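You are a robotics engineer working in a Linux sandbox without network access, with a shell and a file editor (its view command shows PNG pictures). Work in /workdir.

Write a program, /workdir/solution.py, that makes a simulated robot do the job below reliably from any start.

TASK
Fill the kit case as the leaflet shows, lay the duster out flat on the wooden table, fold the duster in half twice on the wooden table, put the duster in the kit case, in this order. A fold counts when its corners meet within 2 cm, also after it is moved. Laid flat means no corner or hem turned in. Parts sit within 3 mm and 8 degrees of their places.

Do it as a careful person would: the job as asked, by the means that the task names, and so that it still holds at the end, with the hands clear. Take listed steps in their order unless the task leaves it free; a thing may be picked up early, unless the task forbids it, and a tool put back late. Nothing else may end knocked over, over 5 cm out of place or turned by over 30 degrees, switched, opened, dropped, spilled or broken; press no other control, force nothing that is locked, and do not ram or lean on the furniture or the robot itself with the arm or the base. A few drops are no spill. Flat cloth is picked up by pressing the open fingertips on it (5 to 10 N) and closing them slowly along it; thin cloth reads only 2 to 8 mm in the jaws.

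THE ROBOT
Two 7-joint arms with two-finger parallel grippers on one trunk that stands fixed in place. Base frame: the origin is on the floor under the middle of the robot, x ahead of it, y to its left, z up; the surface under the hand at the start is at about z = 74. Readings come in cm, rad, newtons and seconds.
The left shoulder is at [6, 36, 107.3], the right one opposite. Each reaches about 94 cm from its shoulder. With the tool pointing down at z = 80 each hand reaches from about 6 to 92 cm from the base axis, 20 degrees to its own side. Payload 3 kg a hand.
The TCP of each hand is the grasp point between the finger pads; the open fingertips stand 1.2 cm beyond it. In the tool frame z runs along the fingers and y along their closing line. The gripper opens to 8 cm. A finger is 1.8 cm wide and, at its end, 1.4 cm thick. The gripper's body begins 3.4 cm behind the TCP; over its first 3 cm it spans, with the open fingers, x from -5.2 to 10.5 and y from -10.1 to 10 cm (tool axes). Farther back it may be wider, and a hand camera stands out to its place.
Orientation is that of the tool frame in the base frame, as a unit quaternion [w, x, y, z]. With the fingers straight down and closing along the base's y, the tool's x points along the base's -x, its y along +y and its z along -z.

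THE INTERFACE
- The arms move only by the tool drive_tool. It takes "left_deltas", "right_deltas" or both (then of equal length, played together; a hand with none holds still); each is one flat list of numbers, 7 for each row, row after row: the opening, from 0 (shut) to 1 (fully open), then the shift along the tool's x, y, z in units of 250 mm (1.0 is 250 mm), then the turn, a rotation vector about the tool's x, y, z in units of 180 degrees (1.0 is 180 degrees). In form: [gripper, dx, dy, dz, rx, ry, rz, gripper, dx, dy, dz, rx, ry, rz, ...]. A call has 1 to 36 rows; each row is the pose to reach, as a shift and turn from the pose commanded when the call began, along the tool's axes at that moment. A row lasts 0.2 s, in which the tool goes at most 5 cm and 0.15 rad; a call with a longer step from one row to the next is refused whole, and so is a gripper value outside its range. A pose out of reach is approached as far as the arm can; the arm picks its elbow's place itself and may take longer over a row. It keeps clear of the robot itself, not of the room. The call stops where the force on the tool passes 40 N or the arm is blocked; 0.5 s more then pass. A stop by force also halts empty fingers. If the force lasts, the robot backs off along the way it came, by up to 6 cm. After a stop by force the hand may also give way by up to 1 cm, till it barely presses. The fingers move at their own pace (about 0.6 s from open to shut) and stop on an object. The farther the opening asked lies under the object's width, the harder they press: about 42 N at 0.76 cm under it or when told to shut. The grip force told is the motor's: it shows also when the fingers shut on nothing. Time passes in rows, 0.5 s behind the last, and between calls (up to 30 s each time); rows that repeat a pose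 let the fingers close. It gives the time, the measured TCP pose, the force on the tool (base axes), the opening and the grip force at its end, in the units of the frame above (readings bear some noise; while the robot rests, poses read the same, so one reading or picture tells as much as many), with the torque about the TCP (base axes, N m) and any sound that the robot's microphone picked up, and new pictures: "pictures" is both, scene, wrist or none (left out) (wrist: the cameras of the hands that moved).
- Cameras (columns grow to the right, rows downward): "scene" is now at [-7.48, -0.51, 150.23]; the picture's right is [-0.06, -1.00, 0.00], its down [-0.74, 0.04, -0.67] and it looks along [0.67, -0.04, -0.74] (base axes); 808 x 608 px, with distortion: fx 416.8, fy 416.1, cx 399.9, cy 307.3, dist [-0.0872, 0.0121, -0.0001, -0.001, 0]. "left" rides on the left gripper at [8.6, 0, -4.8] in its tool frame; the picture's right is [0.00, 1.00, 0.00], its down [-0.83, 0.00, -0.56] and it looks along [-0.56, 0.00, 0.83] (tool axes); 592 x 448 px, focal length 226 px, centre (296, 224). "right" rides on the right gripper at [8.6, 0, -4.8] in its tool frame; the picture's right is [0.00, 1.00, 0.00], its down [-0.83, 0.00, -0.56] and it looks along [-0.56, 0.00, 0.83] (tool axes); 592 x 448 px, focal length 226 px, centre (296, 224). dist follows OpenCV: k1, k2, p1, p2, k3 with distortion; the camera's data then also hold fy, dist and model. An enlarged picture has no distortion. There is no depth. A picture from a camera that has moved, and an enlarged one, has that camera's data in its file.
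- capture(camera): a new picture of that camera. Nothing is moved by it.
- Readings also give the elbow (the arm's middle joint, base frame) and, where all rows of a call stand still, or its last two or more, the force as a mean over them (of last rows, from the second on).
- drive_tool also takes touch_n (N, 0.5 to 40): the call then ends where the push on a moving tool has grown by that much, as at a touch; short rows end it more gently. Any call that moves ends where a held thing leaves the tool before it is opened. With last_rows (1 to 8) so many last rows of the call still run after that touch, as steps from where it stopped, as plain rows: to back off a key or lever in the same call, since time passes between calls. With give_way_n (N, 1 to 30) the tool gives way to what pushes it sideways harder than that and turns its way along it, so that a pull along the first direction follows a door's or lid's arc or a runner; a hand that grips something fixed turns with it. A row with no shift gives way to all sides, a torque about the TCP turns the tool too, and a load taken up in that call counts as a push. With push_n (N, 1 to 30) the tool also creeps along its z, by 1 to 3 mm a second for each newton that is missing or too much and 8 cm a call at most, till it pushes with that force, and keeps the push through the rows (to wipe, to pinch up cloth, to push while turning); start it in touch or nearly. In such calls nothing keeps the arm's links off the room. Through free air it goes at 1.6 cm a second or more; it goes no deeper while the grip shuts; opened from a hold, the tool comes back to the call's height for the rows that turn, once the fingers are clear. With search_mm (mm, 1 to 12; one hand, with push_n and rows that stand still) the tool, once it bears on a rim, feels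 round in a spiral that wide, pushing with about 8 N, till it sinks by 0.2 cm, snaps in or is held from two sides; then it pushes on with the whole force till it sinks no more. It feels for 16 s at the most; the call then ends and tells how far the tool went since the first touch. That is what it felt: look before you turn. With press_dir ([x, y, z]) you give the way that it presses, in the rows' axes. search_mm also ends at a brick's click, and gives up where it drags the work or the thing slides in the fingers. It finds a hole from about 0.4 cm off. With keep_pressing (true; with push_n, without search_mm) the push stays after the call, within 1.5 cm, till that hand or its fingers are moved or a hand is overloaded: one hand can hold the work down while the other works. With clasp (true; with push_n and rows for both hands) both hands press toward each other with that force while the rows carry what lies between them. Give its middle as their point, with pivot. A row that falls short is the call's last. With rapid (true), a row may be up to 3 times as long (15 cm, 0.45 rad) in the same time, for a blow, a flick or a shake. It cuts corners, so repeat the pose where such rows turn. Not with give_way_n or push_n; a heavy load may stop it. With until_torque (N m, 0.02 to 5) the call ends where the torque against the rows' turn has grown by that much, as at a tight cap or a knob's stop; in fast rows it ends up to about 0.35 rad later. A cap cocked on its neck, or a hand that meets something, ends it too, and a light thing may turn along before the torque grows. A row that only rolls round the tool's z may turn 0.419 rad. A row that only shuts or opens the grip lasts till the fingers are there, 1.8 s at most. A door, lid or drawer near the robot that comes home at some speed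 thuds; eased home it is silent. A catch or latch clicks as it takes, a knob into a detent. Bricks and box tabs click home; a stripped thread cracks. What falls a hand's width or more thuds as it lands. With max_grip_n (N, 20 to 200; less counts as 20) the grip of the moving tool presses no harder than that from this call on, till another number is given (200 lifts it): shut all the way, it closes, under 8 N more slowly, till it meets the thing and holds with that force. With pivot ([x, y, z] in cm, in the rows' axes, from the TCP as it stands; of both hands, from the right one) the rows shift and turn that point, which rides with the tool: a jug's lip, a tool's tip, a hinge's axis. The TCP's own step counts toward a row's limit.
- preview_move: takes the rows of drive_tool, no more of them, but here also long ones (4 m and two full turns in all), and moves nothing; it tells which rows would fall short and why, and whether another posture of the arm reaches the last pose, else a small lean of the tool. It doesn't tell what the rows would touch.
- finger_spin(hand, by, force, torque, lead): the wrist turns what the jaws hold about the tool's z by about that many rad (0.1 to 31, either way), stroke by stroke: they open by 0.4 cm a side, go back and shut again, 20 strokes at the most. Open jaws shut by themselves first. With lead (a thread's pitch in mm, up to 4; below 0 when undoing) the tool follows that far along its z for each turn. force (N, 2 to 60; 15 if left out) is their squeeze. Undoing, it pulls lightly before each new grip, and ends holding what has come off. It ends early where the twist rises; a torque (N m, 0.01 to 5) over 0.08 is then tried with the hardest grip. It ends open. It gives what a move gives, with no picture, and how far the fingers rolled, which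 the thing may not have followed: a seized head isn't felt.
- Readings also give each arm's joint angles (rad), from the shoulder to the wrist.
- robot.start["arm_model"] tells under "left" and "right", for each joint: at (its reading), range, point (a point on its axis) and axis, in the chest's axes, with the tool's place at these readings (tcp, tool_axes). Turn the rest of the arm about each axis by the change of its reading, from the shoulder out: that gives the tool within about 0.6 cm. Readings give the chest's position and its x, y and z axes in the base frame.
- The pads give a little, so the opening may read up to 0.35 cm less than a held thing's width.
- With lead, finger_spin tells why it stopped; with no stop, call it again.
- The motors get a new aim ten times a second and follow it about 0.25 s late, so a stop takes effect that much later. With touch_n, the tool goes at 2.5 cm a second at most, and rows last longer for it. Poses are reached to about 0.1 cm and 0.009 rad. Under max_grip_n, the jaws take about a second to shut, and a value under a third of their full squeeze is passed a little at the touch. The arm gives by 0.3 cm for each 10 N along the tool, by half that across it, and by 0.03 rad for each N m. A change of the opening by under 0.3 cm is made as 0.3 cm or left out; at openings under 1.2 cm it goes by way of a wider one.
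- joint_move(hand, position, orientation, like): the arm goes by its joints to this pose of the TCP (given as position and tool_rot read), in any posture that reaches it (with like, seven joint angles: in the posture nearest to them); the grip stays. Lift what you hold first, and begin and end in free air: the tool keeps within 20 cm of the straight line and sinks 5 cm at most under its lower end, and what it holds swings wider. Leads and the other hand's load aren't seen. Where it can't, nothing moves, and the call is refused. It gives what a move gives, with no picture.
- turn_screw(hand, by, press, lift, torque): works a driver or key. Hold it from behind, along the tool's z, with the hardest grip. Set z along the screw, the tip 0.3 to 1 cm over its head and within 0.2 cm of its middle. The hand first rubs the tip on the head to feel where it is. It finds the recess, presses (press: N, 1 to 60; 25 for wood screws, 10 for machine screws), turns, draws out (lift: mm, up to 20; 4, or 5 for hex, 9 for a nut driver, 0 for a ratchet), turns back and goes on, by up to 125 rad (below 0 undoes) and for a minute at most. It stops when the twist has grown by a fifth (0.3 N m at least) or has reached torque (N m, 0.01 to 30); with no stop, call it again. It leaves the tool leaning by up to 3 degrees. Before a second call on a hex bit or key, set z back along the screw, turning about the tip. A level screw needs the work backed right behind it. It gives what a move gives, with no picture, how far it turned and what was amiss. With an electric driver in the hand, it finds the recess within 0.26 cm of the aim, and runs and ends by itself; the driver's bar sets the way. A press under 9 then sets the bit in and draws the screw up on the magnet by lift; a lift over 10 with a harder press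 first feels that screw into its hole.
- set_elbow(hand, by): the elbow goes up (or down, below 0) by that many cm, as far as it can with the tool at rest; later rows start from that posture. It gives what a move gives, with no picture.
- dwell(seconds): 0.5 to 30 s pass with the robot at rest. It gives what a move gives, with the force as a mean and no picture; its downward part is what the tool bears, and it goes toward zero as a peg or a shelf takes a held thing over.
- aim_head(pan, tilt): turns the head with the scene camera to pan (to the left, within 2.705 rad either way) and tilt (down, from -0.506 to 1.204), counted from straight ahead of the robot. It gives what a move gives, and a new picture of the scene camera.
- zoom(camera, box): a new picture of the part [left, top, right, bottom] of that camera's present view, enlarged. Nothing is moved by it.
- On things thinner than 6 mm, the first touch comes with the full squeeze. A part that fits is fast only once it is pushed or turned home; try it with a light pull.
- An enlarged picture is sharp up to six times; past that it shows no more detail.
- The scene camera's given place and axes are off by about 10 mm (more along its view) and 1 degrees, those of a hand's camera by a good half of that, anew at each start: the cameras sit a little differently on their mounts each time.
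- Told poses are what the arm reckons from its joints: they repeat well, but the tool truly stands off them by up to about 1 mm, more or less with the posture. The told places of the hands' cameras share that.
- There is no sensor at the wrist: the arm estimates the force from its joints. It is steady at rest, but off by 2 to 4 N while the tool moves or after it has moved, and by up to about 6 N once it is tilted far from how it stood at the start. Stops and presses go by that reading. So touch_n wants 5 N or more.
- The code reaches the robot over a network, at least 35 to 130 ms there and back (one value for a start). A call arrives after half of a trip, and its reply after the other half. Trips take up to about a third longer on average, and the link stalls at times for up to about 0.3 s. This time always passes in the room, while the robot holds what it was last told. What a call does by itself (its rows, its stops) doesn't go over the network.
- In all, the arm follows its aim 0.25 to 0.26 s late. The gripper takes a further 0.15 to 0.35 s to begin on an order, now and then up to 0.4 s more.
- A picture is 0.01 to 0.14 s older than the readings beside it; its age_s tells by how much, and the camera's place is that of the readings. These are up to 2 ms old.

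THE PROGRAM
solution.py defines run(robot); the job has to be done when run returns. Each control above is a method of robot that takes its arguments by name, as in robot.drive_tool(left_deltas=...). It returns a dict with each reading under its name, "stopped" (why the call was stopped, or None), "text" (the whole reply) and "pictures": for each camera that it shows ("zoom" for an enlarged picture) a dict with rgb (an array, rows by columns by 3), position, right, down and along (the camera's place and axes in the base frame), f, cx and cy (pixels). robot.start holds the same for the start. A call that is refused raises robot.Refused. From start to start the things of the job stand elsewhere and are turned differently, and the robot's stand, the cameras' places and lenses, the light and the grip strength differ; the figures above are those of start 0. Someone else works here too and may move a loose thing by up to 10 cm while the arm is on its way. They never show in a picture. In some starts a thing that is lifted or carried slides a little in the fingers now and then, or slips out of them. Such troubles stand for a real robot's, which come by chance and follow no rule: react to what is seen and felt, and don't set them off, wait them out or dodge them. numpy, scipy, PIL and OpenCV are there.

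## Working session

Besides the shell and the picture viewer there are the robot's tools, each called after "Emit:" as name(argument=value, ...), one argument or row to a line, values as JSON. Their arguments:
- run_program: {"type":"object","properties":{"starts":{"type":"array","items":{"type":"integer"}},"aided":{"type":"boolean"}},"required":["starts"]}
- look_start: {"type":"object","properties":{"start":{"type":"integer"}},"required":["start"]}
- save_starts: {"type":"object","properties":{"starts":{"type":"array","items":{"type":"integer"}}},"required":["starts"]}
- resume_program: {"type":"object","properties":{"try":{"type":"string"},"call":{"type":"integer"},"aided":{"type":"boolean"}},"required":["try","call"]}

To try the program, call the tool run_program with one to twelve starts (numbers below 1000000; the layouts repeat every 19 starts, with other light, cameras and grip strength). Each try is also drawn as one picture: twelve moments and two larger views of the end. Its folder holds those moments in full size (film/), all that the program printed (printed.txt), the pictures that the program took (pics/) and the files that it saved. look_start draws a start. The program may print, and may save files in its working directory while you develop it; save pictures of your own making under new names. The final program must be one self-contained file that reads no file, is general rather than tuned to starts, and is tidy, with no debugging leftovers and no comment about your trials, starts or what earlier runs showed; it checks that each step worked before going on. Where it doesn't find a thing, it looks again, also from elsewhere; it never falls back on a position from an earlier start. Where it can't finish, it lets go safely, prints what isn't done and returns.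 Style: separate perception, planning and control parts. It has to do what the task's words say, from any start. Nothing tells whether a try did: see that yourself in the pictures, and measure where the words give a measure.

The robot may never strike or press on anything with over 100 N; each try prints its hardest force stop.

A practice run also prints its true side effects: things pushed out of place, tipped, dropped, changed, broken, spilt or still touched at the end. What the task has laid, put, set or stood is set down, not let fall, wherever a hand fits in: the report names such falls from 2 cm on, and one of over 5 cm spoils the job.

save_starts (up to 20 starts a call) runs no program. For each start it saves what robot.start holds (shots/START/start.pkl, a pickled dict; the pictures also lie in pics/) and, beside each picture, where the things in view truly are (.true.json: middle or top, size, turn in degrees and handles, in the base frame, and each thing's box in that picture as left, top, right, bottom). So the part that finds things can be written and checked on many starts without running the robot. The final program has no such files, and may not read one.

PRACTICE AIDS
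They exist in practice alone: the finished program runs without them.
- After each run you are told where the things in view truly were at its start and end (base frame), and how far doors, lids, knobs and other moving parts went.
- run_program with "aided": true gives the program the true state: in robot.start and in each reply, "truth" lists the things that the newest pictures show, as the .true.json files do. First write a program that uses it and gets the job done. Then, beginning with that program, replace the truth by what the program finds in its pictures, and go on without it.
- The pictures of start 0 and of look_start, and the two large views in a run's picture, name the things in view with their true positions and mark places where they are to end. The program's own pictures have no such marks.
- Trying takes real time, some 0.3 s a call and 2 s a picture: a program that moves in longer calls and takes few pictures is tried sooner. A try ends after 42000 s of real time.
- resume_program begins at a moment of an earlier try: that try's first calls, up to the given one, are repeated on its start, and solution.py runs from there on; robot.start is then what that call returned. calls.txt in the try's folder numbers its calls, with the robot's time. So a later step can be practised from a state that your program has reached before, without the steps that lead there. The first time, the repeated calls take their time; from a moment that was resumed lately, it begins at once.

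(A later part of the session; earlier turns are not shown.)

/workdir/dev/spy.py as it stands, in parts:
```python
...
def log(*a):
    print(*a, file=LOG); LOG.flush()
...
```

Emit:
run_program(
  starts=[0,1,2,3,5,7,9,11,13,15,16,18],
  aided=true,
)

```text
start 0: the program ran to its end; ended at 546 s after 381 calls; force stops 0; side effects: none; picture: runs/080_start0/film.png
truly, at the start (base frame, cm): contact fluid bottle middle [50.6, -56.9, 78.3], turned -3.0 degrees; swab tube middle [69.2, -50.6, 78.3], turned 2.0 degrees; polish tin middle [42.2, -56.1, 76.8], turned 97.0 degrees; dust brush middle [64.4, -53.1, 77.8], turned -86.0 degrees; cleaning cartridge middle [83.7, -44.5, 77.3], turned -151.0 degrees; duster middle [63.3, 26.4, 76.1], its own corners [[58.1, 19.7, 74.2], [51.3, 28.1, 74.8], [67.1, 22.5, 79.4], [64.8, 20.5, 74.1]], 21% lying open; wooden table top [70.0, -6.5, 74.0], turned 90.0 degrees; kit case top [50.7, -34.0, 74.4], turned 90.0 degrees; leaflet middle [87.5, -15.6, 87.3], turned -93.0 degrees; kit case middle [55.0, -34.0, 76.0], turned -90.0 degrees
truly, at the end (base frame, cm): contact fluid bottle middle [50.6, -56.9, 78.3], turned -3.0 degrees; swab tube middle [63.7, -53.6, 75.2], turned 46.0 degrees; polish tin middle [42.2, -56.1, 76.8], turned 97.0 degrees; dust brush middle [47.8, -6.3, 77.8], turned -63.0 degrees; cleaning cartridge middle [50.7, -49.0, 74.8], turned -158.0 degrees; duster middle [63.3, 26.4, 76.1], its own corners [[58.1, 19.7, 74.2], [51.3, 28.1, 74.8], [67.1, 22.5, 79.4], [64.8, 20.5, 74.1]], 21% lying open; wooden table top [70.0, -6.5, 74.0], turned 90.0 degrees; kit case top [50.7, -34.0, 74.4], turned 90.0 degrees; kit case middle [55.0, -34.0, 76.0], turned -90.0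 degrees
unfinished the cartridge is not in its socket

start 1: the program ran to its end; ended at 232 s after 154 calls; force stops 0; side effects: none; picture: runs/080_start1/film.png
truly, at the start (base frame, cm): contact fluid bottle middle [61.5, -61.2, 78.3], turned -57.0 degrees; swab tube middle [52.5, -67.8, 78.3], turned -130.0 degrees; polish tin middle [45.0, -66.7, 76.8], turned 165.0 degrees; dust brush middle [52.0, -62.2, 77.8], turned -112.0 degrees; cleaning cartridge middle [63.4, -66.7, 77.3], turned -12.0 degrees; duster middle [62.5, 19.4, 76.2], its own corners [[62.4, 13.8, 74.1], [51.6, 16.0, 74.1], [65.2, 17.0, 79.5], [71.6, 14.5, 74.1]], 21% lying open; wooden table top [70.0, -16.5, 74.0], turned 90.0 degrees; kit case top [50.7, -44.0, 74.4], turned 90.0 degrees
truly, at the end (base frame, cm): contact fluid bottle middle [66.2, -35.8, 79.7], turned 52.0 degrees; swab tube middle [52.5, -67.8, 78.3], turned -130.0 degrees; polish tin middle [45.0, -66.7, 76.8], turned 165.0 degrees; dust brush middle [52.0, -62.2, 77.8], turned -112.0 degrees; cleaning cartridge middle [63.4, -66.7, 77.3], turned -12.0 degrees; duster middle [62.5, 19.4, 76.2], its own corners [[62.4, 13.8, 74.1], [51.6, 16.0, 74.1], [65.2, 17.0, 79.5], [71.6, 14.5, 74.1]], 21% lying open; wooden table top [70.0, -16.5, 74.0], turned 90.0 degrees; kit case top [50.7, -44.0, 74.4], turned 90.0 degrees; kit case middle [55.0, -44.0, 76.0], turned -90.0 degrees; leaflet middle [85.7, -35.5, 87.3], turned -83.0 degrees; grey supply plug middle [56.0, 50.9, 74.6], turned -180.0 degrees
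done 226.4

start 2: the program ran to its end; ended at 473 s after 318 calls; force stops 0; side effects: none; picture: runs/080_start2/film.png
truly, at the start (base frame, cm): contact fluid bottle middle [45.0, -57.0, 78.3], turned -132.0 degrees; swab tube middle [70.4, -60.9, 78.3], turned -67.0 degrees; polish tin middle [76.8, -51.9, 76.8], turned -117.0 degrees; dust brush middle [58.1, -61.4, 77.8], turned -55.0 degrees; cleaning cartridge middle [45.8, -64.0, 77.3], turned -150.0 degrees; duster middle [53.9, 13.9, 76.3], its own corners [[52.9, 7.3, 74.1], [42.3, 11.8, 74.1], [56.3, 11.0, 80.0], [65.8, 10.7, 74.1]], 21% lying open; wooden table top [65.0, -11.5, 74.0], turned 90.0 degrees; kit case top [45.7, -39.0, 74.4], turned 90.0 degrees; leaflet middle [78.6, -15.1, 87.3], turned -84.0 degrees; kit case middle [50.0, -39.0, 76.0], turned -90.0 degrees
truly, at the end (base frame, cm): contact fluid bottle middle [45.0, -57.0, 78.3], turned -132.0 degrees; swab tube middle [70.4, -60.9, 78.3], turned -67.0 degrees; polish tin middle [56.0, -63.4, 75.9], turned 51.0 degrees; dust brush middle [42.9, -19.0, 77.8], turned 36.0 degrees; cleaning cartridge middle [45.8, -64.0, 77.3], turned -150.0 degrees; duster middle [53.9, 13.9, 76.3], its own corners [[52.9, 7.3, 74.1], [42.3, 11.8, 74.1], [56.3, 11.0, 80.0], [65.8, 10.7, 74.1]], 21% lying open; wooden table top [65.0, -11.5, 74.0], turned 90.0 degrees; kit case top [45.7, -39.0, 74.4], turned 90.0 degrees; kit case middle [50.0, -39.0, 76.0], turned -90.0 degrees; grey supply plug middle [51.0, 55.9, 74.6], turned -180.0 degrees
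unfinished the tin is not in its socket

start 3: the program ran to its end; ended at 146 s after 106 calls; force stops 0; side effects: none; picture: runs/080_start3/film.png
truly, at the start (base frame, cm): contact fluid bottle middle [63.5, -51.5, 78.3], turned -150.0 degrees; swab tube middle [58.4, -43.5, 78.3], turned -45.0 degrees; polish tin middle [91.9, -31.8, 76.8], turned -74.0 degrees; dust brush middle [57.1, -49.9, 77.8], turned -62.0 degrees; cleaning cartridge middle [48.5, -53.0, 77.3], turned 149.0 degrees; duster middle [61.0, 26.1, 76.1], its own corners [[58.7, 19.7, 74.1], [49.6, 27.2, 74.1], [65.3, 23.2, 79.4], [67.6, 18.2, 74.1]], 22% lying open; wooden table top [75.0, -1.5, 74.0], turned 90.0 degrees; kit case top [55.7, -29.0, 74.4], turned 90.0 degrees; kit case middle [60.0, -29.0, 76.0], turned -90.0 degrees
truly, at the end (base frame, cm): contact fluid bottle middle [63.5, -51.5, 78.3], turned -150.0 degrees; swab tube middle [71.2, -25.0, 79.7], turned -72.0 degrees; polish tin middle [91.9, -31.8, 76.8], turned -74.0 degrees; dust brush middle [57.1, -49.9, 77.8], turned -62.0 degrees; cleaning cartridge middle [48.5, -53.0, 77.3], turned 149.0 degrees; duster middle [61.0, 26.1, 76.1], its own corners [[58.7, 19.7, 74.1], [49.6, 27.2, 74.1], [65.3, 23.2, 79.4], [67.6, 18.2, 74.1]], 22% lying open; wooden table top [75.0, -1.5, 74.0], turned 90.0 degrees; kit case top [55.7, -29.0, 74.4], turned 90.0 degrees; kit case middle [60.0, -29.0, 76.0], turned -90.0 degrees
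done 140.8

start 5: the program ran to its end; ended at 209 s after 131 calls; force stops 0; side effects: none; picture: runs/080_start5/film.png
truly, at the start (base frame, cm): contact fluid bottle middle [42.9, -75.0, 78.3], turned 29.0 degrees; swab tube middle [37.5, -67.2, 78.3], turned -101.0 degrees; polish tin middle [79.7, -67.6, 76.8], turned -94.0 degrees; dust brush middle [48.9, -69.4, 77.8], turned -101.0 degrees; cleaning cartridge middle [69.4, -71.5, 77.3], turned -70.0 degrees; duster middle [59.5, 15.6, 76.4], its own corners [[56.2, 10.4, 74.1], [48.2, 18.0, 74.1], [62.5, 12.9, 80.1], [63.0, 8.5, 74.1]], 20% lying open; wooden table top [65.0, -21.5, 74.0], turned 90.0 degrees; kit case top [45.7, -49.0, 74.4], turned 90.0 degrees
truly, at the end (base frame, cm): contact fluid bottle middle [42.9, -75.0, 78.3], turned 29.0 degrees; swab tube middle [37.5, -67.2, 78.3], turned -101.0 degrees; polish tin middle [79.7, -67.6, 76.8], turned -94.0 degrees; dust brush middle [48.9, -69.4, 77.8], turned -101.0 degrees; cleaning cartridge middle [65.0, -70.5, 76.9], turned -52.0 degrees; duster middle [59.5, 15.6, 76.4], its own corners [[56.2, 10.4, 74.1], [48.2, 18.0, 74.1], [62.5, 12.9, 80.1], [63.0, 8.5, 74.1]], 20% lying open; wooden table top [65.0, -21.5, 74.0], turned 90.0 degrees; kit case top [45.7, -49.0, 74.4], turned 90.0 degrees; kit case middle [50.0, -49.0, 76.0], turned -90.0 degrees; leaflet middle [82.2, -36.5, 87.3], turned -73.0 degrees; grey supply plug middle [51.0, 45.9, 74.6], turned -180.0 degrees; red phono plug middle [46.0, 59.0, 74.6], turned -180.0 degrees
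unfinished the kit case can't be found again

start 7: the program ran to its end; ended at 773 s after 445 calls; force stops 0; side effects: none; picture: runs/080_start7/film.png
truly, at the start (base frame, cm): contact fluid bottle middle [87.7, -38.9, 78.3], turned 146.0 degrees; swab tube middle [84.2, -49.2, 78.3], turned 1.0 degrees; polish tin middle [84.4, -56.4, 76.8], turned 124.0 degrees; dust brush middle [65.5, -50.1, 77.8], turned -85.0 degrees; cleaning cartridge middle [68.4, -58.9, 77.3], turned -150.0 degrees; duster middle [76.7, 29.7, 76.1], its own corners [[73.7, 25.4, 74.1], [65.5, 32.1, 74.1], [76.0, 27.1, 79.3], [83.0, 18.0, 74.1]], 24% lying open; wooden table top [80.0, -6.5, 74.0], turned 90.0 degrees; kit case top [60.7, -34.0, 74.4], turned 90.0 degrees; kit case middle [65.0, -34.0, 76.0], turned -90.0 degrees
truly, at the end (base frame, cm): contact fluid bottle middle [87.7, -38.9, 78.3], turned 146.0 degrees; swab tube middle [84.2, -49.2, 78.3], turned 1.0 degrees; polish tin middle [84.4, -56.4, 76.8], turned 124.0 degrees; dust brush middle [65.2, -14.6, 77.8], turned -127.0 degrees; cleaning cartridge middle [68.4, -58.9, 77.3], turned -150.0 degrees; duster middle [76.7, 29.7, 76.1], its own corners [[73.7, 25.4, 74.1], [65.5, 32.1, 74.1], [76.0, 27.1, 79.3], [83.0, 18.0, 74.1]], 24% lying open; wooden table top [80.0, -6.5, 74.0], turned 90.0 degrees; kit case top [60.7, -34.0, 74.4], turned 90.0 degrees; kit case middle [65.0, -34.0, 76.0], turned -90.0 degrees; leaflet middle [99.6, -8.0, 87.3], turned -87.0 degrees
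unfinished the brush is not in its socket

start 9: the program ran to its end; ended at 94 s after 79 calls; force stops 0; side effects: none; picture: runs/080_start9/film.png
truly, at the start (base frame, cm): contact fluid bottle middle [84.0, -58.7, 78.3], turned 156.0 degrees; swab tube middle [80.0, -47.0, 78.3], turned -41.0 degrees; polish tin middle [80.8, -40.2, 76.8], turned -7.0 degrees; dust brush middle [71.0, -48.4, 77.8], turned -66.0 degrees; cleaning cartridge middle [54.0, -55.4, 77.3], turned 122.0 degrees; duster middle [62.0, 27.8, 76.2], its own corners [[60.0, 21.7, 74.1], [50.9, 27.5, 74.5], [62.5, 25.3, 80.5], [67.3, 19.5, 74.1]], 22% lying open; wooden table top [75.0, -6.5, 74.0], turned 90.0 degrees; kit case top [55.7, -34.0, 74.4], turned 90.0 degrees; kit case middle [60.0, -34.0, 76.0], turned -90.0 degrees
truly, at the end (base frame, cm): contact fluid bottle middle [71.2, -25.8, 79.7], turned -87.0 degrees; swab tube middle [80.0, -47.0, 78.3], turned -41.0 degrees; polish tin middle [80.8, -40.2, 76.8], turned -7.0 degrees; dust brush middle [71.0, -48.4, 77.8], turned -66.0 degrees; cleaning cartridge middle [54.0, -55.4, 77.3], turned 122.0 degrees; duster middle [62.0, 27.8, 76.2], its own corners [[60.0, 21.7, 74.1], [50.9, 27.5, 74.5], [62.5, 25.3, 80.5], [67.3, 19.5, 74.1]], 22% lying open; wooden table top [75.0, -6.5, 74.0], turned 90.0 degrees; kit case top [55.7, -34.0, 74.4], turned 90.0 degrees; kit case middle [60.0, -34.0, 76.0], turned -90.0 degrees; leaflet middle [96.8, -19.4, 87.3], turned -94.0 degrees
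done 90.4

start 11: the program ran to its end; ended at 64 s after 52 calls; force stops 0; side effects: none; picture: runs/080_start11/film.png
truly, at the start (base frame, cm): contact fluid bottle middle [50.0, -56.3, 78.3], turned -64.0 degrees; swab tube middle [40.6, -53.7, 78.3], turned 161.0 degrees; polish tin middle [63.2, -63.5, 76.8], turned -124.0 degrees; dust brush middle [66.8, -57.5, 77.8], turned -114.0 degrees; cleaning cartridge middle [79.5, -50.5, 77.3], turned -37.0 degrees; duster middle [67.7, 25.0, 76.2], its own corners [[64.9, 20.2, 74.1], [55.4, 24.3, 74.1], [70.9, 22.7, 79.2], [75.3, 18.9, 74.1]], 23% lying open; wooden table top [70.0, -11.5, 74.0], turned 90.0 degrees; kit case top [50.7, -39.0, 74.4], turned 90.0 degrees; leaflet middle [88.3, -10.4, 87.3], turned -82.0 degrees
truly, at the end (base frame, cm): contact fluid bottle middle [50.0, -56.3, 78.3], turned -64.0 degrees; swab tube middle [40.6, -53.7, 78.3], turned 161.0 degrees; polish tin middle [58.8, -64.7, 75.9], turned -76.0 degrees; dust brush middle [66.8, -57.5, 77.8], turned -114.0 degrees; cleaning cartridge middle [79.5, -50.5, 77.3], turned -37.0 degrees; duster middle [67.7, 25.0, 76.2], its own corners [[64.9, 20.2, 74.1], [55.4, 24.3, 74.1], [70.9, 22.7, 79.2], [75.3, 18.9, 74.1]], 23% lying open; wooden table top [70.0, -11.5, 74.0], turned 90.0 degrees; kit case top [50.7, -39.0, 74.4], turned 90.0 degrees; kit case middle [55.0, -39.0, 76.0], turned -90.0 degrees

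start 13: the program ran to its end; ended at 70 s after 50 calls; force stops 0; side effects: none; picture: runs/080_start13/film.png
truly, at the start (base frame, cm): contact fluid bottle middle [56.4, -69.9, 78.3], turned -35.0 degrees; swab tube middle [41.7, -74.0, 78.3], turned 39.0 degrees; polish tin middle [66.4, -69.8, 76.8], turned 5.0 degrees; dust brush middle [45.2, -65.8, 77.8], turned -61.0 degrees; cleaning cartridge middle [70.7, -58.3, 77.3], turned -166.0 degrees; duster middle [56.8, 15.5, 76.3], its own corners [[53.4, 10.6, 74.1], [46.2, 12.2, 74.1], [60.5, 14.7, 79.9], [65.8, 11.9, 74.1]], 20% lying open; wooden table top [65.0, -21.5, 74.0], turned 90.0 degrees; kit case top [45.7, -49.0, 74.4], turned 90.0 degrees; kit case middle [50.0, -49.0, 76.0], turned -90.0 degrees; leaflet middle [82.1, -24.4, 87.3], turned -88.0 degrees
truly, at the end (base frame, cm): contact fluid bottle middle [56.4, -69.9, 78.3], turned -35.0 degrees; swab tube middle [41.7, -74.0, 78.3], turned 39.0 degrees; polish tin middle [76.1, -69.4, 76.8], turned 5.0 degrees; dust brush middle [45.2, -65.8, 77.8], turned -61.0 degrees; cleaning cartridge middle [70.7, -58.3, 77.3], turned -166.0 degrees; duster middle [56.8, 15.5, 76.3], its own corners [[53.4, 10.6, 74.1], [46.2, 12.2, 74.1], [60.5, 14.7, 79.9], [65.8, 11.9, 74.1]], 20% lying open; wooden table top [65.0, -21.5, 74.0], turned 90.0 degrees; kit case top [45.7, -49.0, 74.4], turned 90.0 degrees; kit case middle [50.0, -49.0, 76.0], turned -90.0 degrees; grey supply plug middle [51.0, 45.9, 74.6], turned -180.0 degrees; red phono plug middle [46.0, 59.0, 74.6], turned -180.0 degrees

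start 15: the program ran to its end; ended at 414 s after 345 calls; force stops 0; side effects: none; picture: runs/080_start15/film.png
truly, at the start (base frame, cm): contact fluid bottle middle [69.9, -41.8, 78.3], turned 125.0 degrees; swab tube middle [64.2, -39.6, 78.3], turned 54.0 degrees; polish tin middle [51.5, -57.0, 76.8], turned -15.0 degrees; dust brush middle [43.1, -51.0, 77.8], turned -65.0 degrees; cleaning cartridge middle [33.4, -51.1, 77.3], turned -24.0 degrees; duster middle [54.4, 27.2, 76.1], its own corners [[51.0, 23.1, 74.1], [42.4, 29.6, 74.1], [59.0, 24.9, 78.6], [62.6, 19.3, 74.1]], 23% lying open; wooden table top [60.0, -6.5, 74.0], turned 90.0 degrees; kit case top [40.7, -34.0, 74.4], turned 90.0 degrees; leaflet middle [75.6, -5.7, 87.3], turned -80.0 degrees; kit case middle [45.0, -34.0, 76.0], turned -90.0 degrees
truly, at the end (base frame, cm): contact fluid bottle middle [69.9, -41.8, 78.3], turned 125.0 degrees; swab tube middle [64.2, -39.6, 78.3], turned 54.0 degrees; polish tin middle [51.8, -56.8, 76.8], turned -16.0 degrees; dust brush middle [43.1, -51.0, 77.8], turned -65.0 degrees; cleaning cartridge middle [59.0, -55.7, 76.9], turned 149.0 degrees; duster middle [54.4, 27.2, 76.1], its own corners [[51.0, 23.1, 74.1], [42.4, 29.6, 74.1], [59.0, 24.9, 78.6], [62.6, 19.3, 74.1]], 23% lying open; wooden table top [60.0, -6.5, 74.0], turned 90.0 degrees; kit case top [40.7, -34.0, 74.4], turned 90.0 degrees; kit case middle [45.0, -34.0, 76.0], turned -90.0 degrees; grey supply plug middle [46.0, 60.9, 74.6], turned -180.0 degrees
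unfinished the cartridge is not in its socket

start 16: the program ran to its end; ended at 911 s after 529 calls; force stops 0; side effects: none; picture: runs/080_start16/film.png
truly, at the start (base frame, cm): contact fluid bottle middle [83.6, -40.5, 78.3], turned -100.0 degrees; swab tube middle [46.1, -43.6, 78.3], turned 40.0 degrees; polish tin middle [54.3, -47.1, 76.8], turned 168.0 degrees; dust brush middle [68.1, -48.1, 77.8], turned -103.0 degrees; cleaning cartridge middle [74.4, -47.0, 77.3], turned 115.0 degrees; duster middle [71.9, 30.1, 76.1], its own corners [[67.4, 23.7, 74.1], [60.6, 33.3, 74.2], [73.3, 26.1, 78.4], [75.6, 23.8, 74.1]], 22% lying open; wooden table top [75.0, -1.5, 74.0], turned 90.0 degrees; kit case top [55.7, -29.0, 74.4], turned 90.0 degrees; kit case middle [60.0, -29.0, 76.0], turned -90.0 degrees
truly, at the end (base frame, cm): contact fluid bottle middle [83.6, -40.5, 78.3], turned -100.0 degrees; swab tube middle [46.1, -43.6, 78.3], turned 40.0 degrees; polish tin middle [60.7, -42.9, 76.8], turned 169.0 degrees; dust brush middle [53.3, -1.1, 77.8], turned 101.0 degrees; cleaning cartridge middle [74.4, -47.0, 77.3], turned 115.0 degrees; duster middle [71.9, 30.1, 76.1], its own corners [[67.4, 23.7, 74.1], [60.6, 33.3, 74.2], [73.3, 26.1, 78.4], [75.6, 23.8, 74.1]], 22% lying open; wooden table top [75.0, -1.5, 74.0], turned 90.0 degrees; kit case top [55.7, -29.0, 74.4], turned 90.0 degrees; kit case middle [60.0, -29.0, 76.0], turned -90.0 degrees; leaflet middle [92.0, -13.4, 87.3], turned -87.0 degrees
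unfinished the brush is not in its socket

start 18: the program ran to its end; ended at 574 s after 378 calls; force stops 0; side effects: none; picture: runs/080_start18/film.png
truly, at the start (base frame, cm): contact fluid bottle middle [49.8, -52.6, 78.3], turned 2.0 degrees; swab tube middle [55.3, -47.7, 78.3], turned -1.0 degrees; polish tin middle [65.5, -45.5, 76.8], turned -148.0 degrees; dust brush middle [71.5, -51.6, 77.8], turned -113.0 degrees; cleaning cartridge middle [43.4, -51.3, 77.3], turned 74.0 degrees; duster middle [71.9, 35.1, 76.4], its own corners [[70.0, 30.2, 74.4], [61.2, 33.1, 74.1], [71.1, 33.9, 79.6], [83.7, 32.9, 74.1]], 21% lying open; wooden table top [75.0, -1.5, 74.0], turned 90.0 degrees; kit case top [55.7, -29.0, 74.4], turned 90.0 degrees; kit case middle [60.0, -29.0, 76.0], turned -90.0 degrees
truly, at the end (base frame, cm): contact fluid bottle middle [49.8, -52.6, 78.3], turned 2.0 degrees; swab tube middle [52.7, -1.3, 78.3], turned 119.0 degrees; polish tin middle [52.8, -9.2, 76.8], turned -60.0 degrees; dust brush middle [59.8, -3.3, 77.8], turned -23.0 degrees; cleaning cartridge middle [63.1, -57.8, 76.9], turned -114.0 degrees; duster middle [71.9, 35.1, 76.4], its own corners [[70.0, 30.2, 74.4], [61.2, 33.1, 74.1], [71.1, 33.9, 79.6], [83.7, 32.9, 74.1]], 21% lying open; wooden table top [75.0, -1.5, 74.0], turned 90.0 degrees; kit case top [55.7, -29.0, 74.4], turned 90.0 degrees; kit case middle [60.0, -29.0, 76.0], turned -90.0 degrees
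unfinished the cartridge is not in its socket
```

```bash
cd /workdir; cat > dev/kseq.py <<'E'
import glob,re,sys
for d in sorted(glob.glob(f'runs/{sys.argv[1]}_*'),key=lambda d:int(d.split('start')[1].split('_')[0])):
    if sys.argv[3:] and d.split('start')[1] not in sys.argv[3:]: continue
    print('==',d); kind=None; n=0; last=''
    for l in open(d+'/log.txt'):
        l=l.strip()
        if l.startswith('DROPPED'): kind=l.split()[1]
        if not kind: continue
        if l.startswith('#') and 'STOP' not in l or l.startswith(('CASE True','LIFTED')): continue
        if l.startswith('#'):
            if 'touch' in l.split('STOP')[1]: continue
            l=l[:14]+l[l.find(' r ['):]
        if l.startswith('PARTS'):
            m=re.search(r"'%s': (\(.*?\)\)|\(.*?None\))"%kind,l); l=l[:l.find('{')]+(m[1] if m else 'MISSING')
        n+=1
        if n<=int(sys.argv[2]): print('  ',l[:150].replace('np.',''))
E
python3 dev/kseq.py 080 22 0 2 5 7
```

```text
== runs/080_start0
   DROPPED cartridge [ 72.94 -57.25]
   PARTS 2 views t 74.6 call 57 ([62.7, -56.5], 90, ([0.02, 0.05, 0.05], 90, 2.1))
   PLAN ('brush', [64.4, -53.2, 78.7], [330.0, -30.0, 0.0], [0.0, -30.0, -0.0], False_)
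   CLOSE brush 0.62 moved [ 0.13 -0.05  0.  ] err ([0.15, -0.17, 0.0], 0, 0)
   TAKE True brush 1.8 1.9
   HELD brush 1.78 ([0.09, 0.0, 0.09], 0, 0)
   #71 t=97.7 r12 r [47.87 -6.24 78.7 ] a=[  0 -30   0] F=[-1  1  1] w=1.78 e=-22 STOP in row 11 (right hand): the force on the tool changed by as much a
   DOWN brush [-0.   -0.02  0.07] [-0.9  0.6  1.2]
   PARTS 2 views t 111.7 call 81 ([62.8, -56.6], 90, ([0.01, -0.08, 0.05], 90, -0.5))
   NUDGE [ 63.99 -59.69  77.15] [270. -22.   0.] [-8.06  8.49 -0.  ]
   #85 t=123.7 r1 r [ 64.05 -59.67  77.15] a=[-90 -22   0] F=[-1  1  6] w=0.0 e=3 STOP in row 11 (right hand): the force on the tool changed by as much a
   PARTS 2 views t 139.3 call 94 ([54.4, -48.6], 90, ([-0.21, -0.59, 0.05], 90, 0.6))
   NUDGE [ 55.51 -51.41  77.19] [30. 30.  0.] [-5.3   1.97 -0.  ]
   #98 t=147.4 r1 r [ 55.49 -51.44  77.2 ] a=[30 30  0] F=[ 1 -1  1] w=0.0 e=8 STOP in row 10 (right hand): the force on the tool changed by as much as w
   PARTS 2 views t 163.4 call 107 ([49.9, -47.3], 0, ([-0.93, 1.7, 2.5], 90, 8.3))
   PLAN ('cartridge', [49.9, -47.3, 79.7], [122.0, -8.0, 0.0], [90.0, -8.0, 0.0], True_)
   CLOSE cartridge 0.35 moved [ 0.12 -0.42  0.  ] err ([-0.81, 1.28, 2.5], 90, -0.2)
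   PARTS 5 views t 197.9 call 127 ([49.6, -46.0], 90, ([0.12, -0.07, 0.05], 90, -0.6))
   PLAN ('cartridge', [50.9, -49.1, 75.4], [-85.0, 0.0, 0.0], [12.0, 0.0, 0.0], False)
   CLOSE cartridge 0.64 moved [-0.07 -0.05  0.  ] err ([0.07, -0.12, 0.05], 90, -0.3)
   TAKE False cartridge 8.0 7.56
   PARTS 2 views t 220.2 call 144 ([48.5, -49.0], 0, ([-2.26, -0.02, 2.5], 90, 88.8))
== runs/080_start2
   DROPPED tin [ 52.01 -59.35]
   PARTS 2 views t 71.1 call 56 ([53.9, -61.7], 90, ([0.07, -0.06, -0.05], 90, 0))
   PLAN ('brush', [58.1, -61.4, 79.2], [240.0, -22.0, 0.0], [-30.0, -22.0, -0.0], False_)
   CLOSE brush 0.68 moved [ 0.   -0.07  0.  ] err ([-0.06, -0.14, 0.0], 0, 0)
   TAKE True brush 1.77 1.9
   HELD brush 1.77 ([0.09, -0.08, 0.02], 0, 0)
   #70 t=94.2 r12 r [ 42.97 -19.13  79.19] a=[-30 -22   0] F=[-1 -1  2] w=1.77 e=9 STOP in row 11 (right hand): the force on the tool changed by as much 
   DOWN brush [-0.06  0.07  0.02] [-1.2 -0.6  2.5]
   PARTS 2 views t 105.7 call 79 ([54.0, -61.7], 90, ([0.13, -0.09, -0.05], 90, 0))
   NUDGE [ 56.13 -64.3   79.15] [285. -22.   0.] [ 0.61  2.61 -0.  ]
   #83 t=115.0 r5 r [ 56.05 -64.3   84.63] a=[-75 -22   0] F=[ 0 -1  0] w=0.0 e=-10 STOP in row 5 (right hand): the arm was blocked; the commanded pose i
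   #84 t=115.9 r2 r [ 56.05 -64.25  84.51] a=[-75 -22   0] F=[-1  0  0] w=0.0 e=-10 STOP in row 2 (right hand): the arm was blocked; the commanded pose i
   PARTS 2 views t 125.4 call 92 ([54.0, -61.6], 90, ([0.11, -0.04, -0.05], 90, 0))
   NUDGE [ 56.11 -64.24  79.15] [285. -22.   0.] [ 0.62  2.61 -0.  ]
   #96 t=135.2 r5 r [ 56.17 -64.18  84.41] a=[-75 -22   0] F=[-1  1  1] w=0.0 e=-10 STOP in row 5 (right hand): the arm was blocked; the commanded pose i
   #97 t=136.2 r2 r [ 56.09 -64.11  84.19] a=[-75 -22   0] F=[-1  0  2] w=0.0 e=-10 STOP in row 2 (right hand): the arm was blocked; the commanded pose i
   PARTS 2 views t 145.5 call 105 ([54.0, -61.6], 90, ([0.1, -0.03, -0.05], 90, 0))
   NUDGE [ 56.09 -64.24  79.15] [285. -22.   0.] [ 0.62  2.61 -0.  ]
   #109 t=154.9 r r [ 56.28 -63.88  83.58] a=[-75 -22   0] F=[ 0 -1  1] w=0.0 e=-11 STOP in row 5 (right hand): the arm was blocked; the commanded pose i
   #110 t=156.0 r r [ 56.26 -63.91  83.65] a=[-75 -22   0] F=[-1  0  0] w=0.0 e=-11 STOP in row 2 (right hand): the arm was blocked (hand on something ou
   PARTS 2 views t 165.9 call 118 ([53.8, -61.7], 90, ([-0.05, -0.06, -0.05], 90, 0))
   NUDGE [ 55.95 -64.27  79.15] [285. -22.   0.] [ 0.6   2.62 -0.  ]
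== runs/080_start5
   DROPPED cartridge [ 63.96 -72.25]
   PARTS 1 views t 64.9 call 55 ([64.7, -70.2], 0, ([-0.22, 0.2, 0.4], 90, -2.5))
   PLAN ('cartridge', [64.7, -70.2, 79.7], [126.0, 44.0, 0.0], [0.0, 44.0, 0.0], True_)
   CLOSE cartridge 0.39 moved [ 0.39 -0.44  0.  ] err ([0.17, -0.24, 0.4], 90, -0.0)
   PARTS 5 views t 102.3 call 75 ([64.7, -69.9], 0, ([-0.2, 0.51, 0.4], 90, 1.0))
   PLAN ('cartridge', [64.7, -69.9, 79.7], [399.0, 44.0, 0.0], [90.0, 44.0, 0.0], True_)
   CLOSE cartridge 0.76 moved [ 0.23 -0.74  0.  ] err ([0.03, -0.23, 0.4], 90, 1.6)
   CLOSE cartridge 0.44 moved [1.04 1.37 0.  ] err ([1.07, 1.14, 0.4], 90, 6.0)
   #85 t=118.3 r7 r [ 66.07 -69.31  81.4 ] a=[134  44   0] F=[ 0 -2  2] w=3.5 e=-8 STOP in row 6 (right hand): the force on the tool changed by as much a
   TAKE False cartridge 3.5 1.7
   PARTS 1 views t 127.8 call 90 ([64.7, -70.2], 0, ([-0.23, 0.22, 0.4], 90, -1.8))
   PLAN ('cartridge', [64.7, -70.2, 79.7], [126.0, 44.0, 0.0], [0.0, 44.0, 0.0], True_)
   CLOSE cartridge 0.44 moved [1.05 0.82 0.  ] err ([0.81, 1.05, 0.4], 90, 8.9)
   #96 t=140.3 r7 r [ 65.78 -69.46  81.38] a=[137  44   0] F=[ 0 -2  2] w=3.5 e=-7 STOP in row 6 (right hand): the force on the tool changed by as much a
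   TAKE False cartridge 3.5 1.7
   PARTS 1 views t 150.7 call 102 ([64.6, -70.2], 0, ([-0.26, 0.15, 0.4], 90, -3.5))
   PLAN ('cartridge', [64.6, -70.2, 79.7], [125.0, 44.0, 0.0], [0.0, 44.0, -0.0], True_)
   CLOSE cartridge 0.45 moved [1.43 1.05 0.  ] err ([1.17, 1.2, 0.4], 90, 6.2)
   #108 t=163.2 r r [ 66.09 -69.31  81.41] a=[134  44   0] F=[ 0 -2  1] w=3.5 e=-7 STOP in row 6 (right hand): the force on the tool changed by as much a
   TAKE False cartridge 3.5 1.7
   PARTS 1 views t 172.9 call 113 ([64.8, -70.4], 0, ([-0.21, 0.14, 0.4], 90, -1.7))
   PLAN ('cartridge', [64.8, -70.4, 79.7], [126.0, 44.0, 0.0], [0.0, 44.0, -0.0], True_)
== runs/080_start7
   DROPPED brush [ 56.99 -54.25]
   PARTS 1 views t 69.9 call 54 ([55.6, -56.6], 90, ([-0.08, -0.01, -0.05], 90, 0))
   NUDGE [ 54.45 -59.61  77.39] [270. -30.   0.] [ 2.96  1.66 -0.  ]
   #58 t=80.4 r11 r [ 54.51 -59.56  77.39] a=[-90 -30   0] F=[0 0 1] w=0.0 e=6 STOP in row 10 (right hand): the force on the tool changed by as much as w
   PARTS 1 views t 88.8 call 64 ([57.4, -54.9], 90, ([-0.1, -0.11, 0.05], 90, 0))
   PLAN ('brush', [54.3, -57.9, 75.6], [-106.0, -20.0, 0.0], [-0.0, -20.0, 0.0], False)
   CLOSE brush 0.76 moved [0.08 0.01 0.  ] err ([0.02, -0.11, 0.05], 90, 0)
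   TAKE True brush 1.78 1.9
   HELD brush 1.78 ([0.1, -0.07, -0.03], 90, 0)
   #78 t=110.6 r8 r [58.09 -6.2  75.58] a=[  0 -20   0] F=[0 0 1] w=1.78 e=3 STOP in row 8 (right hand): the force on the tool changed by as much as was 
   DOWN brush [ 0.03  0.01 -0.09] [-0.1  0.1  1.3]
   PARTS 2 views t 123.1 call 87 ([54.4, -7.2], 90, ([0.23, -0.16, -0.05], 90, 0))
   PLAN ('brush', [59.6, -7.2, 75.6], [180.0, -20.0, 0.0], [120.0, 70.0, 0.0], False_)
   CLOSE brush 0.25 moved [0.02 0.15 0.  ] err ([0.25, -0.01, -0.05], 90, 0)
   #95 t=139.3 r6 r [59.71 -7.05 85.16] a=[180 -20   0] F=[ 0  0 -1] w=0.0 e=-1 STOP in row 6 (right hand): the held thing left the tool; the commanded p
   TAKE False brush 0.0 1.9
   PARTS 5 views t 165.4 call 113 ([61.0, -7.1], 90, ([0.35, -0.14, -0.05], 90, 0))
   PLAN ('brush', [66.2, -7.2, 75.6], [179.0, -20.0, 0.0], [120.0, 70.0, 0.0], False_)
   CLOSE brush 0.22 moved [0.02 0.18 0.  ] err ([0.37, 0.01, -0.05], 90, 0)
   TAKE True brush 1.76 1.9
   HELD brush 1.76 ([-0.02, 0.07, 0.58], 6, 0)
   #129 t=195.5 r r [ 64.63 -13.58  79.67] a=[121  70   1] F=[-2 -1 -2] w=1.67 e=2 STOP in row 9 (right hand): the force on the tool changed by as much a
```

```bash
cd /workdir && python3 dev/kseq.py 080 42 7 16 | sed -n '24,100p' | cut -c1-170; grep -n "HOPFAIL\|PREVIEW\|CASE False" runs/080_start5/log.txt | tail -n 8 | cut -c1-300; tail -n 12 runs/080_start5/log.txt | cut -c1-200
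```

```text
   DOWN brush [-0.05  0.04  0.49] [-1.6 -0.6 -1.5]
   PARTS 2 views t 211.5 call 138 ([65.4, -14.7], 0, ([0.2, -0.08, 0.0], 0, 0))
   PLAN ('brush', [65.4, -14.7, 79.2], [60.0, 0.0, 0.0], [30.0, 0.0, 0.0], True_)
   CLOSE brush 0.31 moved [-0.13  0.06  0.  ] err ([0.07, -0.02, 0.0], 0, 0)
   PARTS 5 views t 243.3 call 158 ([65.4, -14.6], 0, ([0.22, -0.05, 0.0], 0, 0))
   PLAN ('brush', [65.4, -14.6, 79.2], [60.0, 0.0, 0.0], [30.0, 0.0, 0.0], True_)
   CLOSE brush 0.27 moved [-0.14  0.06  0.  ] err ([0.08, 0.01, 0.0], 0, 0)
   PARTS 5 views t 279.5 call 178 ([65.5, -14.6], 0, ([0.29, 0.02, 0.0], 0, 0))
   PLAN ('brush', [65.5, -14.6, 79.2], [60.0, 0.0, 0.0], [30.0, 0.0, 0.0], True_)
   CLOSE brush 0.35 moved [-0.17 -0.02  0.  ] err ([0.12, -0.0, 0.0], 0, 0)
   PARTS 5 views t 315.6 call 198 ([65.4, -14.6], 0, ([0.22, -0.03, 0.0], 0, 0))
   PLAN ('brush', [65.4, -14.6, 79.2], [60.0, 0.0, 0.0], [30.0, 0.0, 0.0], True_)
   CLOSE brush 0.3 moved [-0.17  0.08  0.  ] err ([0.05, 0.05, 0.0], 0, 0)
   PARTS 5 views t 351.9 call 218 ([65.3, -14.6], 0, ([0.13, -0.03, 0.0], 0, 0))
   PLAN ('brush', [65.3, -14.6, 79.2], [60.0, 0.0, 0.0], [30.0, 0.0, 0.0], True_)
   CLOSE brush 0.37 moved [-0.02  0.02  0.  ] err ([0.11, -0.01, 0.0], 0, 0)
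   PARTS 5 views t 389.9 call 239 ([65.4, -14.6], 0, ([0.21, 0.0, 0.0], 0, 0))
   PLAN ('brush', [65.4, -14.6, 79.2], [60.0, 0.0, 0.0], [30.0, 0.0, 0.0], True_)
   CLOSE brush 0.37 moved [-0.11 -0.    0.  ] err ([0.1, 0.0, 0.0], 0, 0)
   PARTS 5 views t 426.3 call 259 ([65.4, -14.7], 0, ([0.2, -0.06, 0.0], 0, 0))
== runs/080_start16
   DROPPED brush [ 64.2  -52.15]
   PARTS 5 views t 109.9 call 98 ([59.9, -51.7], 90, ([-0.06, 0.04, -0.05], 90, 0))
   PLAN ('tin', [54.4, -47.0, 79.0], [285.0, 0.0, 0.0], [15.0, 0.0, 0.0], False_)
   CLOSE tin 0.79 moved [ 0.07 -0.16  0.  ] err ([0.22, -0.06, 0.0], 0, 0)
   TAKE False tin 5.48 3.7
   PARTS 5 views t 146.2 call 123 ([59.9, -51.7], 90, ([-0.06, 0.06, -0.05], 90, 0))
   PLAN ('brush', [55.4, -48.3, 76.4], [165.0, 20.0, 12.0], [30.0, 20.0, 12.0], False)
   CLOSE brush 0.71 moved [ 0.01 -0.01  0.  ] err ([-0.06, -0.03, -0.05], 90, 0)
   TAKE True brush 1.55 1.9
   HELD brush 1.55 ([0.91, 0.39, -0.29], 91, 0)
   #138 t=175.2 r r [61.7  -2.7  76.44] a=[34 20 12] F=[-1  0  3] w=1.55 e=-4 STOP in row 8 (right hand): the force on the tool changed by as much as was
   DOWN brush [ 0.01  0.01 -0.32] [-0.6  0.   2.8]
   PARTS 5 views t 199.3 call 156 ([56.4, -5.1], 90, ([0.44, 0.12, -0.05], 90, 0))
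   PLAN ('brush', [61.1, -2.9, 75.6], [206.0, -20.0, 0.0], [150.0, 70.0, -0.0], False_)
   CLOSE brush 0.13 moved [-0.23 -0.1   0.  ] err ([0.21, 0.02, -0.05], 90, 0)
   PARTS 5 views t 242.6 call 178 ([56.4, -5.2], 90, ([0.46, 0.07, -0.05], 90, 0))
   PLAN ('brush', [61.1, -2.9, 75.6], [206.0, -20.0, 0.0], [150.0, 70.0, -0.0], False_)
   CLOSE brush 0.18 moved [-0.31 -0.05  0.  ] err ([0.15, 0.01, -0.05], 90, 0)
   PARTS 5 views t 286.9 call 200 ([56.4, -5.2], 90, ([0.37, 0.07, -0.05], 90, 0))
   PLAN ('brush', [61.0, -2.9, 75.6], [206.0, -20.0, 0.0], [150.0, 70.0, 0.0], False_)
   CLOSE brush 0.1 moved [-0.2  -0.06  0.  ] err ([0.17, 0.01, -0.05], 90, 0)
   PARTS 5 views t 333.2 call 223 ([56.4, -5.2], 90, ([0.37, 0.08, -0.05], 90, 0))
   PLAN ('brush', [61.0, -2.9, 75.6], [206.0, -20.0, 0.0], [150.0, 70.0, 0.0], False_)
   CLOSE brush 0.16 moved [-0.18 -0.04  0.  ] err ([0.2, 0.03, -0.05], 90, 0)
   PARTS 5 views t 380.5 call 246 ([56.2, -5.2], 90, ([0.24, 0.1, -0.05], 90, 0))
   PLAN ('brush', [60.9, -2.9, 75.6], [206.0, -20.0, 0.0], [150.0, 70.0, -0.0], False_)
   CLOSE brush 0.13 moved [-0.12 -0.07  0.  ] err ([0.12, 0.03, -0.05], 90, 0)
   PARTS 5 views t 429.0 call 270 ([56.4, -5.2], 90, ([0.45, 0.11, -0.05], 90, 0))
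   PLAN ('brush', [61.1, -2.9, 75.6], [206.0, -20.0, 0.0], [150.0, 70.0, -0.0], False_)
   CLOSE brush 0.17 moved [-0.21 -0.05  0.  ] err ([0.25, 0.04, -0.05], 90, 0)
   PARTS 5 views t 473.8 call 292 ([56.5, -5.1], 90, ([0.49, 0.12, -0.05], 90, 0))
   PLAN ('brush', [61.2, -2.9, 75.6], [205.0, -20.0, 0.0], [150.0, 70.0, 0.0], False_)
   CLOSE brush 0.14 moved [-0.29 -0.16  0.  ] err ([0.19, 0.01, -0.05], 90, 0)
   PARTS 5 views t 521.1 call 315 ([56.4, -5.1], 90, ([0.42, 0.19, -0.05], 90, 0))
   PLAN ('brush', [61.1, -2.8, 75.6], [207.0, -20.0, 0.0], [150.0, 70.0, 0.0], False_)
   CLOSE brush 0.24 moved [-0.29 -0.14  0.  ] err ([0.15, -0.0, -0.05], 90, 0)
   TAKE True brush 1.78 1.9
   HELD brush 1.78 ([0.02, 0.07, 0.17], 0, 0)
   #331 t=555.0 r r [52.79 -0.66 79.32] a=[150  70   0] F=[ 2 -1  2] w=1.78 e=1 STOP in row 11 (right hand): the force on the tool changed by as much as 
   DOWN brush [0.04 0.05 0.12] [ 1.9 -1.   1.7]
   PARTS 2 views t 572.3 call 341 ([53.6, -0.8], 0, ([0.35, 0.26, 0.0], 0, 0))
   PLAN ('brush', [53.6, -0.8, 79.2], [75.0, 0.0, 0.0], [45.0, 0.0, 0.0], True_)
94:HOPFAIL [ 55.96 -55.02 109.  ] [-90.   5.   0.] None
95:HOPFAIL [ 46.97 -60.04 109.  ] [0. 5. 0.] None
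96:HOPFAIL [ 65.96 -54.99 109.  ] [-60.   5.   0.] None
97:HOPFAIL [ 46.9  -33.04 109.  ] [0. 5. 0.] None
98:HOPFAIL [ 37.94 -49.06 109.  ] [-90.   5.   0.] None
PLAN ('cartridge', [64.9, -70.3, 79.7], [129.0, 44.0, 0.0], [0.0, 44.0, 0.0], np.True_)
   #126 t=203.2 r35  r [ 64.86 -69.09  89.16] a=[129  44   0] F=[-1 -1  1] w=3.48 e=-5 
CLOSE cartridge 0.47 moved [0.95 0.85 0.  ] err ([0.8, 1.07, 0.4], 90, 12.8)
   #129 t=205.2 r6  r [ 65.82 -69.42  82.95] a=[141  44   0] F=[ 0 -1  0] w=3.48 e=-7 
   #130 t=206.9 r7 {'touch_n': 8} r [ 65.86 -69.44  81.38] a=[141  44   0] F=[0 0 0] w=3.48 e=-7 STOP in row 6 (right hand): the force on the tool changed by as much as was asked; the commanded pose n
   #131 t=208.9 r7  r [ 65.82 -68.68  90.85] a=[141  44   0] F=[ 0 -1  1] w=3.48 e=-4 
TAKE False cartridge 3.48 1.7
HOPFAIL [ 55.96 -55.02 109.  ] [-90.   5.   0.] None
HOPFAIL [ 46.97 -60.04 109.  ] [0. 5. 0.] None
HOPFAIL [ 65.96 -54.99 109.  ] [-60.   5.   0.] None
HOPFAIL [ 46.9  -33.04 109.  ] [0. 5. 0.] None
HOPFAIL [ 37.94 -49.06 109.  ] [-90.   5.   0.] None
```

```bash
cd /workdir && python3 dev/kseq.py 080 14 15 18 1 | cut -c1-170; grep -v "^   #" runs/080_start11/log.txt | tail -n 5 | cut -c1-200;  grep -v "^   #" runs/080_start13/log.txt | tail -n 4 | cut -c1-200; sed -n '/NUDGE/,+8p' runs/080_start2/log.txt | sed -n 1,9p | cut -c1-220;  grep -h "blocked (hand" runs/080_start2/log.txt | head -n 1; grep -n "^8[2-4]\b" runs/080_start2/calls.txt | cut -c1-300
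```

```text
== runs/080_start1
   DROPPED bottle [ 73.06 -67.15]
   PARTS 1 views t 74.1 call 55 ([73.5, -67.2], 90, ([-0.18, 0.22, -0.05], 90, 0))
   NUDGE [ 70.58 -66.51  78.55] [255. -22.   0.] [1.13 2.12 0.  ]
   #59 t=82.8 r11 r [ 70.53 -66.49  78.62] a=[-105  -22    0] F=[ 3  1 -2] w=0.0 e=1 STOP in row 10 (right hand): the force on the tool changed by as muc
   PARTS 1 views t 90.1 call 65 ([74.1, -66.3], 90, ([-0.13, 0.13, -0.05], 90, 0))
   PLAN ('bottle', [71.0, -62.9, 76.2], [332.0, 0.0, -12.0], [180.0, 0.0, -12.0], False)
   CLOSE bottle 0.85 moved [0.11 0.07 0.  ] err ([-0.04, 0.17, -0.05], 90, 0)
   #71 t=99.2 r7  r [ 71.01 -62.87  76.28] a=[-27   0 -12] F=[1 1 1] w=7.7 e=-1 STOP in row 7 (right hand): the force on the tool changed by as much as w
   TAKE True bottle 3.03 3.1
   HELD bottle 3.03 ([0.13, 0.1, -0.39], 90, 0)
   #79 t=115.4 r6 r [ 55.13 -18.39  76.3 ] a=[180   0 -12] F=[ 1 -1  1] w=3.03 e=-9 STOP in row 6 (right hand): the force on the tool changed by as much 
   DOWN bottle [ 0.07 -0.03 -0.3 ] [ 1.1 -1.   0.7]
   PARTS 2 views t 132.8 call 89 ([51.0, -18.2], 90, ([0.3, 0.13, -0.05], 90, 0))
   PLAN ('bottle', [58.4, -18.2, 75.7], [-0.0, 44.0, 0.0], [-0.0, -46.0, 0.0], False_)
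== runs/080_start15
   DROPPED cartridge [ 62.92 -54.25]
   PARTS 1 views t 68.1 call 52 ([56.7, -54.3], 0, ([-0.16, 0.42, 0.4], 90, 12.8))
   PLAN ('cartridge', [56.7, -54.3, 79.7], [248.0, 0.0, 0.0], [90.0, 0.0, 0.0], True_)
   CLOSE cartridge 0.7 moved [0.49 0.   0.  ] err ([0.34, 0.43, 0.4], 90, 3.2)
   CLOSE cartridge 0.73 moved [ 0.03 -0.15  0.  ] err ([0.37, 0.28, 0.4], 90, 4.8)
   TAKE False cartridge 7.64 5.8
   PARTS 1 views t 87.6 call 70 ([57.0, -54.4], 0, ([-0.22, 0.36, 0.4], 90, 7.0))
   PLAN ('cartridge', [57.0, -54.4, 79.7], [247.0, 0.0, 0.0], [90.0, 0.0, 0.0], True_)
   CLOSE cartridge 0.72 moved [0.52 0.02 0.  ] err ([0.31, 0.38, 0.4], 90, -2.5)
   CLOSE cartridge 0.7 moved [ 0.07 -0.03  0.  ] err ([0.37, 0.36, 0.4], 90, -2.8)
   TAKE False cartridge 7.56 5.8
   PARTS 2 views t 110.4 call 90 ([57.0, -54.7], 0, ([-0.19, 0.16, 0.4], 90, 1.4))
   PLAN ('cartridge', [57.0, -54.7, 79.7], [241.0, -8.0, 0.0], [90.0, -8.0, 0.0], True_)
   CLOSE cartridge 0.68 moved [0.63 0.18 0.  ] err ([0.44, 0.34, 0.4], 90, -2.8)
== runs/080_start18
   DROPPED cartridge [ 61.87 -52.45]
   PARTS 1 views t 62.7 call 53 ([62.9, -57.3], 0, ([-0.2, 0.54, 0.4], 90, -46.2))
   PLAN ('brush', [71.4, -51.8, 78.7], [285.0, -8.0, 0.0], [15.0, -8.0, 0.0], False_)
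   CLOSE brush 0.84 moved [ 0.01 -0.04  0.  ] err ([-0.07, -0.21, 0.0], 0, 0)
   TAKE True brush 1.78 1.9
   HELD brush 1.78 ([0.08, -0.16, -0.02], 0, 0)
   #67 t=82.5 r12 r [59.96 -3.28 78.7 ] a=[15 -8  0] F=[-1  0  0] w=1.78 e=-7 STOP in row 12 (right hand): the force on the tool changed by as much as wa
   DOWN brush [ 0.05 -0.01 -0.02] [-0.6 -0.3 -0.2]
   PARTS 2 views t 94.7 call 76 ([62.8, -57.4], 0, ([-0.28, 0.45, 0.4], 90, -44.2))
   PLAN ('tin', [65.4, -45.6, 79.0], [60.0, 0.0, 0.0], [90.0, 0.0, 0.0], False_)
   CLOSE tin 0.75 moved [-0.07 -0.06  0.  ] err ([-0.13, -0.11, 0.0], 0, 0)
   TAKE False tin 5.45 3.7
   PARTS 2 views t 117.3 call 92 ([62.8, -57.4], 0, ([-0.32, 0.45, 0.4], 90, -42.8))
   PLAN ('tin', [69.7, -54.3, 78.4], [255.0, -30.0, 0.0], [-15.0, -30.0, -0.0], False_)
PLAN ('tin', [63.2, -63.6, 79.0], [270.0, -15.0, 0.0], [-60.0, -15.0, 0.0], np.True_)
CLOSE tin 0.84 moved [-0.01  0.04  0.  ] err ([-0.01, -0.02, 0.0], 0, 0)
TAKE False tin 2.76 3.7
LIFTED tin 2.76 ([2.02, 1.0, 6.5], 37, 0)
CASE True [ 54.98 -39.07] 0.1 ([55.0, -39.0, 76.0], 0.0)
PLAN ('tin', [66.3, -69.6, 79.0], [45.0, 32.0, 0.0], [45.0, 32.0, 0.0], np.True_)
CLOSE tin 0.66 moved [-0.02 -0.05  0.  ] err ([-0.12, 0.16, 0.0], 0, 0)
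TAKE False tin 5.51 3.7
CASE True [ 50.08 -48.77] -0.3 ([50.0, -49.0, 76.0], 0.0)
NUDGE [ 56.13 -64.3   79.15] [285. -22.   0.] [ 0.61  2.61 -0.  ]
   #81 t=112.4 r15  r [ 56.06 -62.5   88.61] a=[-75 -22   0] F=[0 0 0] w=0.0 e=-9 
   #82 t=113.5 set_elbow right -7 
   #83 t=115.0 r5  r [ 56.05 -64.3   84.63] a=[-75 -22   0] F=[ 0 -1  0] w=0.0 e=-10 STOP in row 5 (right hand): the arm was blocked; the commanded pose is now the measured one
   #84 t=115.9 r2  r [ 56.05 -64.25  84.51] a=[-75 -22   0] F=[-1  0  0] w=0.0 e=-10 STOP in row 2 (right hand): the arm was blocked; the commanded pose is now the measured one
   #86 t=117.1 set_elbow right -8 
   #87 t=119.4 r8  r [ 56.12 -44.88 109.06] a=[-90   5   0] F=[-1  0  0] w=7.99 e=5 
CASE True [ 50.08 -39.01] 0.0 ([50.0, -39.0, 76.0], 0.0)
   #91 t=125.4 r13  r [ 47.04 -50.04 108.86] a=[0 5 0] F=[ 0 -2  1] w=7.99 e=8 
   #110 t=156.0 r2  r [ 56.26 -63.91  83.65] a=[-75 -22   0] F=[-1  0  0] w=0.0 e=-11 STOP in row 2 (right hand): the arm was blocked (hand on something outside); the commanded pose is now the 
82:82 113.5 s set_elbow
83:83 115.0 s drive_tool
84:84 115.9 s drive_tool
```

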